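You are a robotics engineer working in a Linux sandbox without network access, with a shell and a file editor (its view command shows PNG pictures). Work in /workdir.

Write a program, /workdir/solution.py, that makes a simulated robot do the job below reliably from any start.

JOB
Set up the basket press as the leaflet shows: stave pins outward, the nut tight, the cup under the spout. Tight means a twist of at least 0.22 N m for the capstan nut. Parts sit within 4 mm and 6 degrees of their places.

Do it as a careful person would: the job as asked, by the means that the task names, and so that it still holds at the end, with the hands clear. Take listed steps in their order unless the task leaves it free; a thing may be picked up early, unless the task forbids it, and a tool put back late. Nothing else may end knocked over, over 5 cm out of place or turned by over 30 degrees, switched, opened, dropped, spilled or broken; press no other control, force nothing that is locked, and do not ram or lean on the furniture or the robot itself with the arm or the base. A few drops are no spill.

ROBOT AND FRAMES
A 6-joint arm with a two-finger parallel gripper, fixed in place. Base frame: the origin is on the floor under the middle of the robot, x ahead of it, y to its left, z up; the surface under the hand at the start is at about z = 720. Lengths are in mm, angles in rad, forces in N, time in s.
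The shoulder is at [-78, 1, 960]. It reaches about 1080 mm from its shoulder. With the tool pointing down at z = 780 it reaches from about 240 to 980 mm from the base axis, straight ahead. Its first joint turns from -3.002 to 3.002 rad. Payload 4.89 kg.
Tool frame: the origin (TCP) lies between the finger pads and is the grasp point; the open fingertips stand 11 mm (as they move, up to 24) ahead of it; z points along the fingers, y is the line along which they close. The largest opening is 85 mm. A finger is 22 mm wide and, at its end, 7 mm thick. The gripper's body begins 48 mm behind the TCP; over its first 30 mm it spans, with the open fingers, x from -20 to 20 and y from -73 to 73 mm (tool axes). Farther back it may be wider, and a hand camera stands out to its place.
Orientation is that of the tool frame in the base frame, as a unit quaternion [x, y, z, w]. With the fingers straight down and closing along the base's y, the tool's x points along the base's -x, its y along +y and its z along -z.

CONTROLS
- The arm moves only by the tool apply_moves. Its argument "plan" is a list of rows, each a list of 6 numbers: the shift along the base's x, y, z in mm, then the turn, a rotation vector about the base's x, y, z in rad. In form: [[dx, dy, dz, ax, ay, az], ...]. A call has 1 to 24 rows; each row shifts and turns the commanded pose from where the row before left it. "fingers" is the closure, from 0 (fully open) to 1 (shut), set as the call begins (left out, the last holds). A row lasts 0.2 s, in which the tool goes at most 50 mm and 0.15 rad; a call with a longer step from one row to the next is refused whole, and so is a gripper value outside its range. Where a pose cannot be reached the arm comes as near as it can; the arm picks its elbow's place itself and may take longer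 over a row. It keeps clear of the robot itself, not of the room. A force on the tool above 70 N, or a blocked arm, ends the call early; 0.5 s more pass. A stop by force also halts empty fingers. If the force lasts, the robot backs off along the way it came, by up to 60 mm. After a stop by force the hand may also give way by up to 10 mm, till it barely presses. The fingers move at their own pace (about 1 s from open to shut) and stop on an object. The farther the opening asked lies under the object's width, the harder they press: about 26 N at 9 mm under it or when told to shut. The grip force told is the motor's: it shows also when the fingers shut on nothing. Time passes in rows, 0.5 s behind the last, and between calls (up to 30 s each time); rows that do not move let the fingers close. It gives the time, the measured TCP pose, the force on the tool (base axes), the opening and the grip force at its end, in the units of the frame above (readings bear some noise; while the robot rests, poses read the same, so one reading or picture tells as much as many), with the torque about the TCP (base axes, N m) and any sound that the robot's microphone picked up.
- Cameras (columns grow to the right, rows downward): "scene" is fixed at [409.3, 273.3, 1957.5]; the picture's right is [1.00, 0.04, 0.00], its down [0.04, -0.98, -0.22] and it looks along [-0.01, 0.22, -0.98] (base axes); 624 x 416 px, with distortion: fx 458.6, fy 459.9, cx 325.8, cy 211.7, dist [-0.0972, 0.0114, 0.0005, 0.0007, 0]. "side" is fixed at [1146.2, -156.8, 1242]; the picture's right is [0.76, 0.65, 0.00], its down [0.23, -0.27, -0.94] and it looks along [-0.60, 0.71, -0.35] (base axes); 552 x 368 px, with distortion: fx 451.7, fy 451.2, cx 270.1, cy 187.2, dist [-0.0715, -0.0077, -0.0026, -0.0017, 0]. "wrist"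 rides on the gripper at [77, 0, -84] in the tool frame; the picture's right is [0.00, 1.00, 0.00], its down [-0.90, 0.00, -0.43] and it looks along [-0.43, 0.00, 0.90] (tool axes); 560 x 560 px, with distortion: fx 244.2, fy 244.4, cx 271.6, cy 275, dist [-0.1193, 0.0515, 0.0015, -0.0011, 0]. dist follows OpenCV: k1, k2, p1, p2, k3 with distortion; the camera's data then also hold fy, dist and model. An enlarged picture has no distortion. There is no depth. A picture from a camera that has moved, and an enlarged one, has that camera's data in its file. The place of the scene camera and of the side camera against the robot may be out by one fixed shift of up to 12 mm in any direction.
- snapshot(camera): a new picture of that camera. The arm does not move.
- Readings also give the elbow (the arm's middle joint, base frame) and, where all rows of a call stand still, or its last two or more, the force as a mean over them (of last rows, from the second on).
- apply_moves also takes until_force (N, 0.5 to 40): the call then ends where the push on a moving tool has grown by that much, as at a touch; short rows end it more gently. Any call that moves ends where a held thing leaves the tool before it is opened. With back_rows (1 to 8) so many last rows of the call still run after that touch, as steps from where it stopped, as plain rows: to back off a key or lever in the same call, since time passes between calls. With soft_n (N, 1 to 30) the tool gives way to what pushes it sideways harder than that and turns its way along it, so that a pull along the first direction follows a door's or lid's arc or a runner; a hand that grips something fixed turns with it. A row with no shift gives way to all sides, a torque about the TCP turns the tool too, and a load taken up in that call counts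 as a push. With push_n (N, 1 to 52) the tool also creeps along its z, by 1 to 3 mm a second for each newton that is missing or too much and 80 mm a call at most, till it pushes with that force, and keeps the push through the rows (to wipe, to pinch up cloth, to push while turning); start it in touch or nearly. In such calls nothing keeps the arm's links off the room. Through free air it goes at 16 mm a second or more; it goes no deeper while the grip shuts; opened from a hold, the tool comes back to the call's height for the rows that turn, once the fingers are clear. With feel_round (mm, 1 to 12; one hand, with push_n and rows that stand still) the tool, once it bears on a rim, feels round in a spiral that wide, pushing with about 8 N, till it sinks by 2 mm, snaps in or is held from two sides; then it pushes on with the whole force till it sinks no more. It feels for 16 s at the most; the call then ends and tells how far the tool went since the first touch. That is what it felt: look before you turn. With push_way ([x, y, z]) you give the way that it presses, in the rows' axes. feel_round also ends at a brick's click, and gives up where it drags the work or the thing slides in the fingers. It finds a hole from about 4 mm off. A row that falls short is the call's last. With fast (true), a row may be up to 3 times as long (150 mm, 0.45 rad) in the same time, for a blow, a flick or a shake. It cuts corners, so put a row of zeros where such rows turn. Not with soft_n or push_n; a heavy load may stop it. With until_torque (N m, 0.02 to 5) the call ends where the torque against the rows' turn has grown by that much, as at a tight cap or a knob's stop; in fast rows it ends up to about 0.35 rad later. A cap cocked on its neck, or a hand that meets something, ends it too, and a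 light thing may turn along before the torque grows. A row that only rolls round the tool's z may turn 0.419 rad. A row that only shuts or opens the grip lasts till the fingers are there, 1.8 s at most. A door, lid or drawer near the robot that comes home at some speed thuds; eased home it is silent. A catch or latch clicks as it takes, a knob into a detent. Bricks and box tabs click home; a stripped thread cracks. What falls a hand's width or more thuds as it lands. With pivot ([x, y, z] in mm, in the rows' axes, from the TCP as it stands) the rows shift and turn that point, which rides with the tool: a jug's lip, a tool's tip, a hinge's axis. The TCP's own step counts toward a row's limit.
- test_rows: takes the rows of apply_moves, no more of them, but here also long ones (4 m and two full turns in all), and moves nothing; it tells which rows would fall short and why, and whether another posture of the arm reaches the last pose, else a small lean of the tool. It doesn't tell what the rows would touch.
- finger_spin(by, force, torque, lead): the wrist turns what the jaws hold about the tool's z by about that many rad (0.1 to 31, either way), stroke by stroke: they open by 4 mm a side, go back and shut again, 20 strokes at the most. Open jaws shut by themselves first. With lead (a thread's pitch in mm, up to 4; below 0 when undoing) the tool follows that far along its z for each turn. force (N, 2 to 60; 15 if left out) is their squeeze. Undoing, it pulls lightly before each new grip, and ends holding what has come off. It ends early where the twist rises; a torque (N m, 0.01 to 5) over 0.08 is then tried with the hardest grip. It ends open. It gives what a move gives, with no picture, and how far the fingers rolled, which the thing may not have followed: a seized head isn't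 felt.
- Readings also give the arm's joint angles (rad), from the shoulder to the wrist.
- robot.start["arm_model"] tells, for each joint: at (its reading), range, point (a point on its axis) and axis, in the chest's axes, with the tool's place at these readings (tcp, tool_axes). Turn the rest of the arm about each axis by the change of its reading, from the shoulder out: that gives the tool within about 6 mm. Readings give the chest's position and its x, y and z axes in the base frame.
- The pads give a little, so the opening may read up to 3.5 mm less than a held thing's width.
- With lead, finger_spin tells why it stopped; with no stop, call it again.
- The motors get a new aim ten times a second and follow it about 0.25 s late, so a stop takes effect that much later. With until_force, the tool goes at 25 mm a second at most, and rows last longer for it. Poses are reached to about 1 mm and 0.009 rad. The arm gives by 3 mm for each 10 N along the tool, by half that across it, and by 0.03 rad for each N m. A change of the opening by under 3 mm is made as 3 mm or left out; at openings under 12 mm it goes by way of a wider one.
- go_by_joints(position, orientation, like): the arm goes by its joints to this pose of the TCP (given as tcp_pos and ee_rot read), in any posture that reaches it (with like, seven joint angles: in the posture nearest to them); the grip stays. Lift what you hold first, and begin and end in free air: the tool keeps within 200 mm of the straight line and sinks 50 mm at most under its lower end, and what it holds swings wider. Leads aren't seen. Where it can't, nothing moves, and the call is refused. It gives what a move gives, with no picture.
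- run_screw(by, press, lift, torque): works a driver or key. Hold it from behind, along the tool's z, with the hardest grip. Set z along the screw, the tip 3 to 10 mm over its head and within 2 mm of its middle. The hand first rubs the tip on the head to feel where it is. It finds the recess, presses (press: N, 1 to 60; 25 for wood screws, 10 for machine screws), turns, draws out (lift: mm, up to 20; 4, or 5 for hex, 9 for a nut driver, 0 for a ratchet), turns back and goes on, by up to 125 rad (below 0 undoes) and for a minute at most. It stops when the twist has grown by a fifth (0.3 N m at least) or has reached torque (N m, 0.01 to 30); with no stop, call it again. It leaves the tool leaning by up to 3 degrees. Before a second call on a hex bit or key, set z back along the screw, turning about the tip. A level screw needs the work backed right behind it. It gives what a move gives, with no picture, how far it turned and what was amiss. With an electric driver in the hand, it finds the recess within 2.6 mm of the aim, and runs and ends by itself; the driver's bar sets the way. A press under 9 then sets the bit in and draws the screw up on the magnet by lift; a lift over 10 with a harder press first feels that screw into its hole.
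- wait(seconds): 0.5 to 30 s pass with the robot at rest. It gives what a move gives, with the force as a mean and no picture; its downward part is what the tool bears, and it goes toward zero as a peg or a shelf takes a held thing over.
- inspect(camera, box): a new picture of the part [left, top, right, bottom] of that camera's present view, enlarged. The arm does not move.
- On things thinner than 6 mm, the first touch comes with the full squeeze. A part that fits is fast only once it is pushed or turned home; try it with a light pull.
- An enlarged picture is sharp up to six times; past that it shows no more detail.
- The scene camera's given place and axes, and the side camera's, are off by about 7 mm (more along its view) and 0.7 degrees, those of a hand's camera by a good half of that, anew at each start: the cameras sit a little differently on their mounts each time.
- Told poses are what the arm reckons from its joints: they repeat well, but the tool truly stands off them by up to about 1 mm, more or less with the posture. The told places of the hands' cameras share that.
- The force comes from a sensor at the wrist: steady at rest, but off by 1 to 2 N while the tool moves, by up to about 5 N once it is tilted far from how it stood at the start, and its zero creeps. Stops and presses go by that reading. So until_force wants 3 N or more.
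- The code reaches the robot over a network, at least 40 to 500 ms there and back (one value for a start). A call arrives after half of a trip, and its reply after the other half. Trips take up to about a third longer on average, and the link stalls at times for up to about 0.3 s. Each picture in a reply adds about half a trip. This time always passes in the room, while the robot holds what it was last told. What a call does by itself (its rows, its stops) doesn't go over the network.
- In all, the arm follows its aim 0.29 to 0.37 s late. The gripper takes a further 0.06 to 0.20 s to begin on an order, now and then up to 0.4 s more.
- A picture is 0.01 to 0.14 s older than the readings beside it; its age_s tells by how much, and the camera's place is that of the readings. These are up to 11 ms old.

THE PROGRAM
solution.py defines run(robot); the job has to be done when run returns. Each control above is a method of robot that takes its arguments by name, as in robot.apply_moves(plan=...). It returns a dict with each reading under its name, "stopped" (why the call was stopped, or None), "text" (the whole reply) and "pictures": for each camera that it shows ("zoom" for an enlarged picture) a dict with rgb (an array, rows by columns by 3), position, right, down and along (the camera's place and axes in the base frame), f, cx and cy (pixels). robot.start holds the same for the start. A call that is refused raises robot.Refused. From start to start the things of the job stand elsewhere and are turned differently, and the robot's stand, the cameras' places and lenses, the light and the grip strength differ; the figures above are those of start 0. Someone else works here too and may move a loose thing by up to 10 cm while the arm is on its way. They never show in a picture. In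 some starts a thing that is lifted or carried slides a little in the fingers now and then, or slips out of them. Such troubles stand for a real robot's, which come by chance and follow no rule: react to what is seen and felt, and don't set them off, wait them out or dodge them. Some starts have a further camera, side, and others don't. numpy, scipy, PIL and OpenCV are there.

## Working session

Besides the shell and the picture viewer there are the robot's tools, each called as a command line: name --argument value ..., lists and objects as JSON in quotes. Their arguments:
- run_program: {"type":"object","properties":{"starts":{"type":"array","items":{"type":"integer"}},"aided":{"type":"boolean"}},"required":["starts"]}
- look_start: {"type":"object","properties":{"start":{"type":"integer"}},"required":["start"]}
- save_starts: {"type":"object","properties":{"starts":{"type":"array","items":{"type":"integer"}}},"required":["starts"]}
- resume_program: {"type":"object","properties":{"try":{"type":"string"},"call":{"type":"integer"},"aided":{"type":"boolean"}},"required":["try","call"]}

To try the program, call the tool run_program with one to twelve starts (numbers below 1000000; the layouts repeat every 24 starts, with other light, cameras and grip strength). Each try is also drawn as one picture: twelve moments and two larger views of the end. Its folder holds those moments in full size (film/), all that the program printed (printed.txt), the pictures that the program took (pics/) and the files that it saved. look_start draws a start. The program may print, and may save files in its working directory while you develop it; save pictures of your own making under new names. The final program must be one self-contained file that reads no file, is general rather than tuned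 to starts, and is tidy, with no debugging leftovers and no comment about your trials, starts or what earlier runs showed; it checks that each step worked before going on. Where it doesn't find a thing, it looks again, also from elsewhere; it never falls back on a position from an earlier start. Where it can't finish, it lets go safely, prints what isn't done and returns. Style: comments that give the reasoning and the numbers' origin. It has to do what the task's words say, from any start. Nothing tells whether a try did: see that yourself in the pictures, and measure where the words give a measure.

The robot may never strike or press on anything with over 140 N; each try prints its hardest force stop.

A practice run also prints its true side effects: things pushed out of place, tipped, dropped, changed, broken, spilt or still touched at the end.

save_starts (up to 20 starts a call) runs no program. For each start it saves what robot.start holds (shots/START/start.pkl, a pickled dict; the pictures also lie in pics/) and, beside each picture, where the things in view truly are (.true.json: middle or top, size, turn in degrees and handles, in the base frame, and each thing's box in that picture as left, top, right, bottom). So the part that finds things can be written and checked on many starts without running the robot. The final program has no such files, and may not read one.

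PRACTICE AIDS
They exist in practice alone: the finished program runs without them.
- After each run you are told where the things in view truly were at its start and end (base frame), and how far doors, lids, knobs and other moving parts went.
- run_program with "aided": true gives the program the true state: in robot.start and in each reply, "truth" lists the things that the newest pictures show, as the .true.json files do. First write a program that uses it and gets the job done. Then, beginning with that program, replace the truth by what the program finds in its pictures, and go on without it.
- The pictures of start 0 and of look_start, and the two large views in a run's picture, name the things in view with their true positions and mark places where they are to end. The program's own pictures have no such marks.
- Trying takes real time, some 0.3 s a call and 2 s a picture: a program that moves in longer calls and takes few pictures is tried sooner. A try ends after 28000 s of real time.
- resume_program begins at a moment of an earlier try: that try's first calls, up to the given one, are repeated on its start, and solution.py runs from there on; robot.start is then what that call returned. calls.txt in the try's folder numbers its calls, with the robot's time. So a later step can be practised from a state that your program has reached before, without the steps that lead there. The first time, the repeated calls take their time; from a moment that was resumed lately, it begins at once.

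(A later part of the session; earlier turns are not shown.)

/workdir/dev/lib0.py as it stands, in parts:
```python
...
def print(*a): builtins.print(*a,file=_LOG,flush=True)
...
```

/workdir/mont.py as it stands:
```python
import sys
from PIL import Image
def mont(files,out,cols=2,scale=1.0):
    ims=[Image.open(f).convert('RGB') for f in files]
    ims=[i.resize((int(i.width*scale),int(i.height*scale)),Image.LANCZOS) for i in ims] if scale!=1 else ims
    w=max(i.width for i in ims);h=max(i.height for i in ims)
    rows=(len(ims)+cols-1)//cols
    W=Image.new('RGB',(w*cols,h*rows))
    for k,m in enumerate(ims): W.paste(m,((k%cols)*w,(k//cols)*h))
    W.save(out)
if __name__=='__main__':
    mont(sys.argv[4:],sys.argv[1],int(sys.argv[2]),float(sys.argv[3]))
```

```bash
cd /workdir && cut -c1-250 runs/010_start0/log.txt | sed 's/  */ /g' | head -90
```

```text
[ 14] press 0.7128912950856124 [430.33 610.75 720. ]
[ 70] [('leaflet', [118.0, 289.0]), ('rack', [-280.0, -20.0]), ('rack', [-280.0, 85.0]), ('hoop', [401.0, 18.0]), ('plate', [377.0, -168.0]), ('plate', [245.0, -193.0]), ('bag', [-470.0, -117.0]), ('bag', [-193.0, -130.0]), ('block', [105.0, -145.0]
[ 80] bag [-39.7 493.41 743.4 ] tilt 15 slot 180.0
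[ 83] rows t=87 24 64 {} -> [-50.4 472.5 947.8] F [-0.5 -0.2 0.3] T [ 0.01 -0.06 -0.05] gap 64.4 0.1 
[ 85] fit bag moved [ 0.56 -0.19 0. 0. 0. -0.41] score 0.61 v001
[ 89] rows t=96 3 0 {} -> [-50.1 474.1 763.5] F [-0.07 -0.54 0.39] T [ 0.04 -0.05 -0.02] gap 47.9 25.5 
[ 92] held vs plan [ 0.84 1.05 -0.53 0.14 -0.03 0.11]
[ 97] load [-0.44 0.03 -0.09 0.43 -1.16 0.41] score 0.52 v002
[ 98] press [0.2 0.28 0.32 0. 0. 0.01] v003
[ 104] load [ 0.36 0.15 -0.28 0.54 -0.31 0.01] score 0.61 v004
[ 105] press [0.08 0.22 0.7 0. 0. 0.01] v005
[ 108] rows t=115 13 None {'until_force': 4} -> [452.9 577.3 854.3] F [0.9 1.3 0.4] T [-0.15 0.07 0.07] gap 47.9 25.8 stopped in row 13: touch
[ 109] rows t=116 3 53 {} -> [452.8 577.2 854.4] F [1.34 0.68 0.44] T [-0.05 0.15 0.04] gap 53.2 0.0 
[ 111] fit bag moved [-2.54 -0.13 0.02 -0.01 -0. -0.88] score 0.66 v006
[ 111] END [-2.36 0.43 0.5 0.23 -0.5 -0.74]
[ 112] bag [237.02 480.39 743.4 ] tilt 15 slot 1.1189417387155665e-16
[ 115] rows t=125 24 64 {} -> [ 254.2 513.2 1021.4] F [-0.1 -0.2 0. ] T [0.05 0. 0. ] gap 63.9 0.1 
[ 117] fit bag moved [ 1.05 0.01 -0. -0. 0. -0.76] score 0.68 v007
[ 122] rows t=136 3 0 {} -> [215.4 491. 762.6] F [-0.73 -0.73 0.08] T [ 0.21 -0.01 0.06] gap 47.6 25.0 
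[ 124] held vs plan [ 0.74 0.29 0.5 -0.26 0.04 0.3 ]
[ 132] load [-2.2 1.75 0.4 -0.21 1.87 -0.96] score 0.67 v008
[ 132] press [ 0.05 0.01 -0.04 0. -0. 0.01] v009
[ 138] load [ 0.67 -0.44 0.76 -0.36 0.05 0.19] score 0.66 v010
[ 139] press [ 0.05 -0.01 0.41 0. 0. 0. ] v011
[ 143] rows t=158 14 None {'until_force': 4} -> [452.5 641.6 853.2] F [ 0.9 0.7 -1.9] T [-0.09 0.06 0.05] gap 47.6 25.5 stopped in row 14: touch
[ 144] rows t=159 3 53 {} -> [451.7 641.7 853. ] F [ 0.99 0.58 -0.47] T [-0.04 0.1 0.04] gap 52.9 0.1 
[ 146] fit bag moved [ 0.56 0.41 0.01 -0.01 -0. 0.63] score 0.74 v012
[ 146] END [ 0.26 -0.15 0.9 -0.21 0.5 0.49]
[ 147] stave [220.91 637.15 769. ] tilt 22 slot -72.0
[ 150] rows t=168 24 26 {} -> [ 264.2 646.4 1021.2] F [-0.2 -0.7 -0.3] T [ 0.12 -0.02 0.02] gap 25.7 0.2 
[ 152] fit stave moved [-0.12 -0.04 0. 0. 0. 0.92] score 0.72 v013
[ 156] rows t=179 3 0 {} -> [215.7 639.3 818.3] F [-0.77 -1.05 -0.41] T [ 0.18 -0.11 0.07] gap 10.0 25.9 
[ 160] held vs plan [ 1.7 0.75 0.32 0.26 -0.34 0.13]
[ 163] load [-1.61 -0.45 0.69 -0.18 -0.14 0.19] score 0.82 v014
[ 164] press [-0.39 0.17 -0.43 0. 0. 0.03] v015
[ 169] load [ 0.11 0. 0.18 -0.07 -0.41 -0.14] score 0.70 v016
[ 169] press [-0.34 -0.18 -0.02 0. 0. 0.03] v017
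[ 173] rows t=195 13 None {'until_force': 4} -> [492.1 635.1 890.3] F [-0.1 -0.7 0.5] T [ 0.05 -0.08 0.04] gap 10.0 25.7 stopped in row 12: touch
[ 173] rows t=196 3 15 {} -> [492.1 635. 890.4] F [-0.38 -0.45 -0.17] T [ 0.06 -0.08 0.05] gap 14.8 0.0 
[ 176] fit stave moved [-0.42 0.31 0. -0. -0. -0.04] score 0.52 v018
[ 176] END [ 0.44 -0.31 0.88 0.01 -0.34 -0.02]
[ 177] stave [ 48.57 437.58 769. ] tilt 22 slot -36.0
[ 179] rows t=204 17 26 {} -> [ 42.3 435.6 929. ] F [-0.7 -0.5 0. ] T [ 0.06 -0.08 -0.03] gap 26.0 0.1 
[ 180] fit stave moved [ 0.52 0.12 -0. 0. 0. 0.52] score 0.82 v019
[ 185] rows t=212 3 0 {} -> [ 43.1 435.9 818.9] F [-1.19 -1.13 -0.17] T [ 0.14 -0.13 -0.01] gap 10.0 25.7 
[ 189] held vs plan [ 0.94 0.28 -0.34 -0.11 -0.01 0.24]
[ 191] load [-0.07 0.02 0.74 -0.21 0.36 0.43] score 0.80 v020
[ 192] press [ 1. 1.87 -0.07 0. -0. 0.01] v021
[ 199] load [-0.98 -0.09 0.16 0.17 -0.25 -0.53] score 0.78 v022
[ 200] press [-0.31 -0.29 0.11 0. 0. 0.02] v023
[ 204] rows t=228 14 None {'until_force': 4} -> [464.4 668.2 890.9] F [-1.3 -1.6 -0.1] T [ 0.17 -0.19 0.11] gap 10.0 26.4 stopped in row 13: touch
[ 205] rows t=230 3 15 {} -> [464.3 668.1 890.9] F [-1.05 -1.24 -0.19] T [ 0.19 -0.14 0.08] gap 14.8 0.2 
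[ 208] fit stave moved [ 0.48 0.21 -0. 0. -0. 0.35] score 0.69 v024
[ 208] END [ 0.35 -0.25 0.95 -0.11 -0.2 0.3 ]
[ 209] stave [358.82 452.82 769. ] tilt 23 slot 108.0
[ 211] rows t=236 11 26 {} -> [353.6 450.6 928.3] F [-1. -1.1 -0.4] T [ 0.16 -0.13 0. ] gap 26.0 0.0 
[ 211] fit stave moved [-0.12 0.18 -0. 0. -0. 0.62] score 0.86 v025
[ 217] rows t=244 3 0 {} -> [353.1 450.7 819. ] F [-1.68 -0.97 -0.24] T [ 0.14 -0.19 -0.02] gap 10.0 25.9 
[ 220] held vs plan [ 1.3 0.37 -0.41 -0.02 -0.13 0.51]
[ 225] load [-0.87 -1.74 0.64 -0.47 1.23 0.01] score 0.54 v026
[ 226] press [-0.06 0.33 0.02 0. 0. 0. ] v027
[ 231] load [ 0.16 0.43 0.27 0.23 -1.27 -0.34] score 0.59 v028
[ 232] press [ 0.12 -0.27 0.27 0. -0. 0.01] v029
[ 236] rows t=261 14 None {'until_force': 4} -> [368.8 584.3 891. ] F [0. 0.4 0.5] T [-0.1 0.06 0.01] gap 10.0 25.6 stopped in row 13: touch
[ 237] rows t=263 3 15 {} -> [368.8 584.3 891. ] F [0.12 0.24 0.31] T [-0.08 -0.04 -0.03] gap 14.8 0.1 
[ 240] fit stave moved [-0.15 0.69 0. -0. -0. 0.31] score 0.65 v030
[ 240] END [-0.33 -0.52 0.91 -0.1 0.01 0.13]
[ 241] stave [304.04 745.69 769. ] tilt 23 slot 180.0
[ 243] rows t=270 14 26 {} -> [299.8 742.3 929. ] F [-1.6 -0.1 -0.4] T [ 0.02 -0.2 -0.1 ] gap 26.0 0.1 
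[ 244] fit stave moved [-0. -0.08 -0. -0. -0. 0.9 ] score 0.85 v031
[ 248] rows t=278 3 0 {} -> [299.5 742.2 819. ] F [-1.33 -1.04 -0.32] T [ 0.2 -0.13 -0.02] gap 10.0 26.0 
[ 252] held vs plan [ 1.08 1.01 -0.45 0.22 0.06 1.34]
[ 259] load [-2.01 -1.56 0.45 -0.34 0.87 0.86] score 0.80 v032
[ 260] press [ 0.23 0.19 -0.04 -0. 0. -0.02] v033
[ 265] load [-0.38 0.43 0.49 0.09 -1.04 -0.52] score 0.83 v034
[ 265] press [ 0.35 0.11 0.14 -0. -0. -0.01] v035
[ 270] rows t=297 13 None {'until_force': 4} -> [434.8 542.8 891. ] F [1.5 0.6 0.8] T [-0.04 0.11 0.06] gap 10.0 25.9 stopped in row 12: touch
[ 271] rows t=298 3 15 {} -> [434.8 542.8 891. ] F [1.43 0.57 0.62] T [-0.09 0.1 0.08] gap 14.8 0.1 
[ 273] fit stave moved [ 0.28 -0.59 0. 0.01 0. -1.54] score 0.77 v036
[ 273] END [-0.39 -0.14 0.91 -0.01 0.24 -1.67]
[ 274] stave [118.09 784.84 769. ] tilt 15 slot 144.0
[ 277] rows t=307 24 26 {} -> [ 234. 730.4 1022.1] F [ 1.2 0. -0.6] T [ 0.02 0.16 -0.01] gap 26.0 0.1 
[ 279] fit stave moved [ 0.21 0.15 -0. 0. 0. 0.2 ] score 0.65 v037
[ 283] rows t=318 3 0 {} -> [116. 788.7 819.5] F [-0.14 -0.36 0.4 ] T [ 0.06 -0.01 0.04] gap 10.0 25.4 
[ 287] held vs plan [-1.15 -0.45 -0.32 0.12 0.12 0.35]
[ 291] load [-0.13 -0.05 0.46 -0.06 -0.41 0. ] score 0.69 v038
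[ 292] press [ 0.03 -0.1 -0.2 0. 0. -0.01] v039
[ 297] load [ 1.93 1.28 0.76 0.92 -0.52 0. ] score 0.51 v040
[ 298] press [-0.14 -0.04 0.35 0. -0. -0.01] v041
[ 300] rows t=332 14 None {'until_force': 4} -> [386.1 558.7 908.8] F [-0.8 -0.5 -0.1] T [ 0.1 -0.09 0.03] gap 10.0 25.9 stopped in row 4: touch
```

```bash
cd /workdir && cut -c1-330 runs/010_start0/log.txt | sed 's/  */ /g' | sed -n '91,200p' | grep -v "rows.* 26 {}\|rows.* 3 0 {}\|rows.* 3 15 {}"; cd runs/010_start0; python3 ../../mont.py /tmp/a.png 4 0.7 v002* v004* v014* v016* v017* v021* v038* v040*
```

```text
[ 319] rows t=350 20 None {'push_n': 8, 'feel_round': 3, 'push_way': [0, 0, -1]} -> [387.1 558.7 906.5] F [-2.15 -1.24 7.26] T [0.02 0.19 0.03] gap 10.0 25.6 the tool went since the first touch: [1.4, -0.3, -2.4]
[ 324] fit stave moved [ -4.02 -2.46 0.03 -0.01 0.01 -178.43] score 0.27 v042
[ 324] END [ 0.36 -0.3 16.27 0.22 -0.26 1.62]
[ 324] stave [283.87 583.82 769. ] tilt 15 slot 36.0
[ 326] fit stave moved [ 0.26 -0.48 -0. -0. -0. 0.82] score 0.85 v043
[ 336] held vs plan [ 0.25 0.32 -0.08 -0.1 -0.28 0.3 ]
[ 341] load [ 0.49 -0.42 1.03 -0.07 -0.18 0.89] score 0.86 v044
[ 342] press [ 0.08 -0.31 -0.46 0. 0. 0.01] v045
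[ 347] load [ 0.13 0.31 0.11 0.04 -0.01 0.14] score 0.53 v046
[ 348] press [ 0.05 -0.45 0.01 0. -0. -0.01] v047
[ 352] rows t=382 14 None {'until_force': 4} -> [388.2 662.5 891.3] F [-0.9 -0.5 -0.2] T [ 0.1 -0.08 0. ] gap 10.0 26.0 stopped in row 13: touch
[ 355] fit stave moved [-0.3 -0.56 -0. 0. 0.01 -1.24] score 0.61 v048
[ 355] END [-0.23 -1.15 1.14 -0.24 0.11 -0.79]
[ 356] stave [145.38 638.82 769. ] tilt 15 slot -108.00000000000001
[ 358] fit stave moved [-0.17 -0.51 0. -0. 0. -0.26] score 0.78 v049
[ 365] held vs plan [ 0.79 -0.44 -0.3 -0.04 -0.15 -0.19]
[ 373] load [-2.24 0.09 0.32 0.04 0.37 0.4 ] score 0.83 v050
[ 374] press [-0.43 -0.11 -0.4 0. 0. 0.02] v051
[ 379] load [-0.8 0.32 0.71 -0.04 -0.34 -0.1 ] score 0.63 v052
[ 379] press [-0.18 0.18 0.05 0. 0. 0. ] v053
[ 383] rows t=416 14 None {'until_force': 4} -> [494.7 591.8 891.3] F [ 0.6 -0.1 0.6] T [0.03 0.05 0.03] gap 10.0 25.5 stopped in row 13: touch
[ 386] fit stave moved [ 0.86 0.01 0. 0. -0. -0.15] score 0.67 v054
[ 386] END [0.37 0.07 0.85 0.07 0.01 0.04]
[ 387] stave [292.2 650.39 769. ] tilt 23 slot 72.0
[ 390] fit stave moved [ 0. -0.08 -0. 0. -0. 0.8 ] score 0.85 v055
[ 398] held vs plan [ 0.6 -0.13 0.17 -0.08 -0.02 0.55]
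[ 401] load [-0.7 -0. 0.5 0.1 -0.06 -0.16] score 0.86 v056
[ 402] press [-0.04 -0.52 -0.1 0. 0. -0.02] v057
[ 407] load [-0.04 -0.48 0.77 -0.04 0.06 0.17] score 0.51 v058
[ 408] press [ 0.36 -0.23 -0.1 0. -0. -0.01] v059
[ 412] rows t=450 14 None {'until_force': 4} -> [364.9 626.3 890.3] F [-0.6 -0.2 0.2] T [-0.02 -0.05 -0.05] gap 10.0 25.5 stopped in row 13: touch
[ 415] fit stave moved [-0.36 -0.04 -0. 0. -0. 0.04] score 0.66 v060
[ 415] END [-0.25 -1.1 1.18 -0.15 -0.01 0.01]
[ 415] stave [255.53 820.18 769. ] tilt 15 slot 1.1189417387155665e-16
[ 417] fit stave moved [ 0.53 -0.13 0. 0. 0. -0.26] score 0.87 v061
[ 426] held vs plan [ 0.39 -0.72 -0.03 0.06 0.23 0.24]
[ 430] load [-1.62 1.28 0.52 0.04 0.18 0.07] score 0.70 v062
[ 431] press [-0.23 -0.23 -0.14 0. -0. 0.01] v063
[ 436] load [-2.77 -0.82 0.43 -0.52 2.44 0.32] score 0.66 v064
[ 437] press [ 0.15 -0.6 -0.1 0. -0. 0. ] v065
[ 439] rows t=481 14 None {'until_force': 4} -> [425.6 677.2 908.3] F [-1. -1.1 -0.2] T [ 0.16 -0.12 0.03] gap 10.0 25.6 stopped in row 4: touch
[ 456] rows t=498 20 None {'push_n': 8, 'feel_round': 3, 'push_way': [0, 0, -1]} -> [426.2 676.5 906.4] F [-2.4 -1.64 7.12] T [ 0.13 -0.06 0.11] gap 10.0 26.2 the tool went since the first touch: [1.0, -1.1, -1.9]
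[ 460] fit stave moved [-3.21 3.73 0. 0.01 0.01 3.44] score 0.24 v066
[ 460] END [ 0.98 -0.71 16.31 0.17 -0.22 0.32]
[ 460] NO PLAN stave
```

View /tmp/a.png

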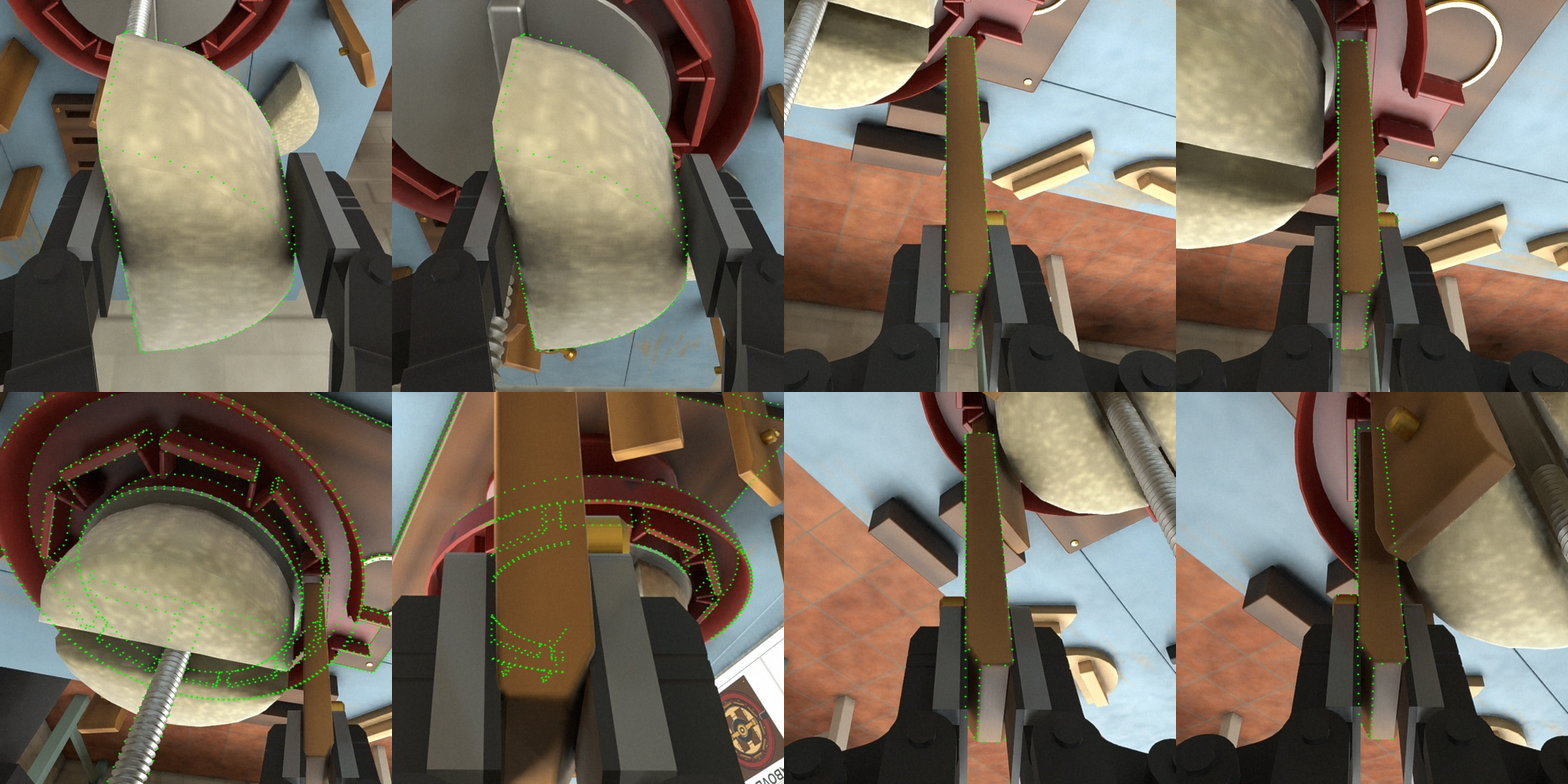

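```bash
cd /workdir/runs/010_start0 && ls pics | grep zoom.png | sed -n 26p; cp pics/$(ls pics | grep zoom.png | sed -n 26p) /tmp/l.png; python3 -c "
import cv2
im=cv2.imread('/tmp/l.png');cv2.imwrite('/tmp/a.png',cv2.resize(im,None,fx=1.8,fy=1.8,interpolation=cv2.INTER_CUBIC))"
```

```text
066_zoom.png
```

View /tmp/a.png

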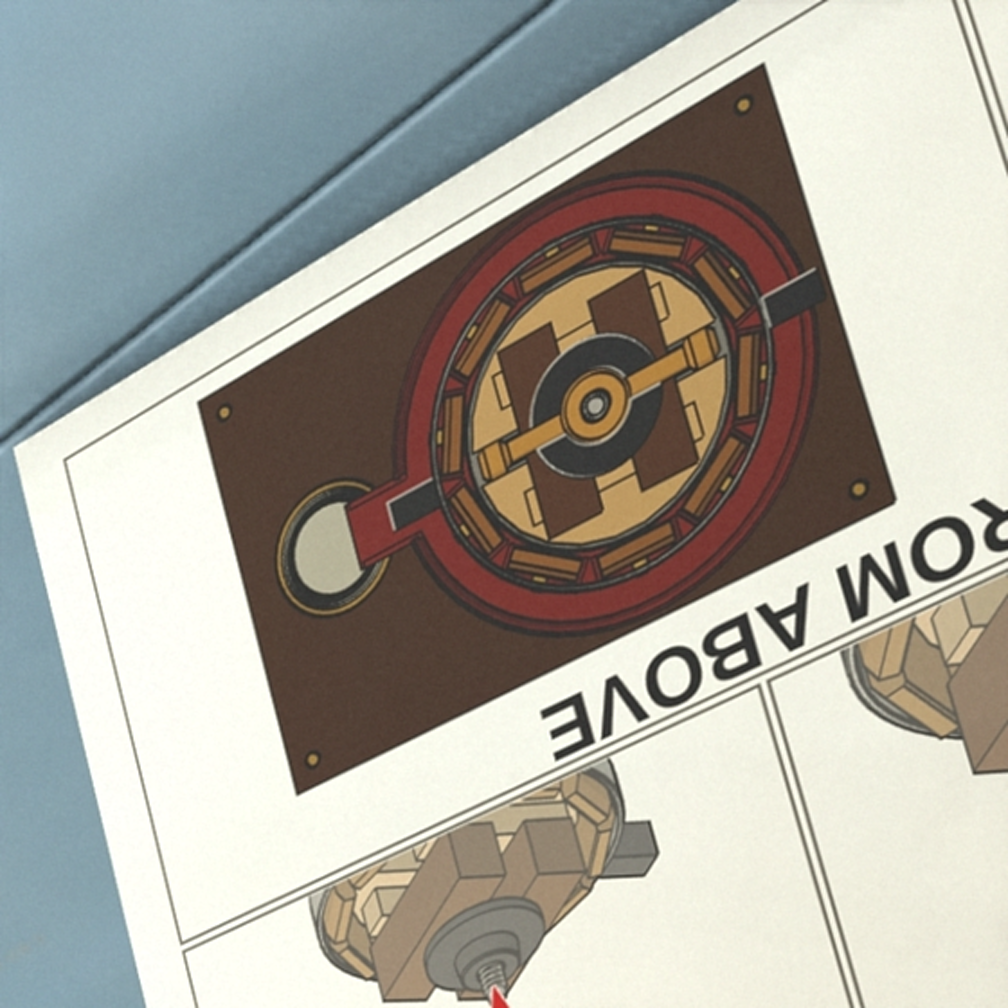

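```bash
cd /workdir && python3 -c "
import cv2,numpy as np
im=cv2.imread('/tmp/a.png');k=4.5
src=np.float32([(198,402),(765,63),(895,503),(296,795)]);mm=np.float32([(180,-100),(-105,-100),(-105,100),(180,100)])
H=cv2.getPerspectiveTransform(src,mm);f=lambda p:cv2.perspectiveTransform(np.float32([p]),H)[0].round(1).tolist()
print('blockA',f([(498,350),(551,322),(605,508),(551,541)]));print('blockB',f([(588,299),(644,270),(696,452),(645,483)]));print('spindle',f([(596,406)]),'cup',f([(333,547)]))
dst=(mm*(1,-1)+(110,105))*k
cv2.imwrite('/tmp/b.png',cv2.warpPerspective(im,cv2.getPerspectiveTransform(src,np.float32(dst)),(int(295*k),int(210*k)),flags=cv2.INTER_CUBIC)[int(25*k):int(185*k)])"
```

```text
blockA [[34.70000076293945, -46.099998474121094], [8.899999618530273, -45.29999923706055], [7.800000190734863, 43.900001525878906], [34.20000076293945, 46.0]]
blockB [[-9.0, -46.099998474121094], [-35.099998474121094, -44.900001525878906], [-35.29999923706055, 40.400001525878906], [-11.399999618530273, 42.20000076293945]]
spindle [[-0.10000000149011612, -0.0]] cup [[132.3000030517578, -0.800000011920929]]
```

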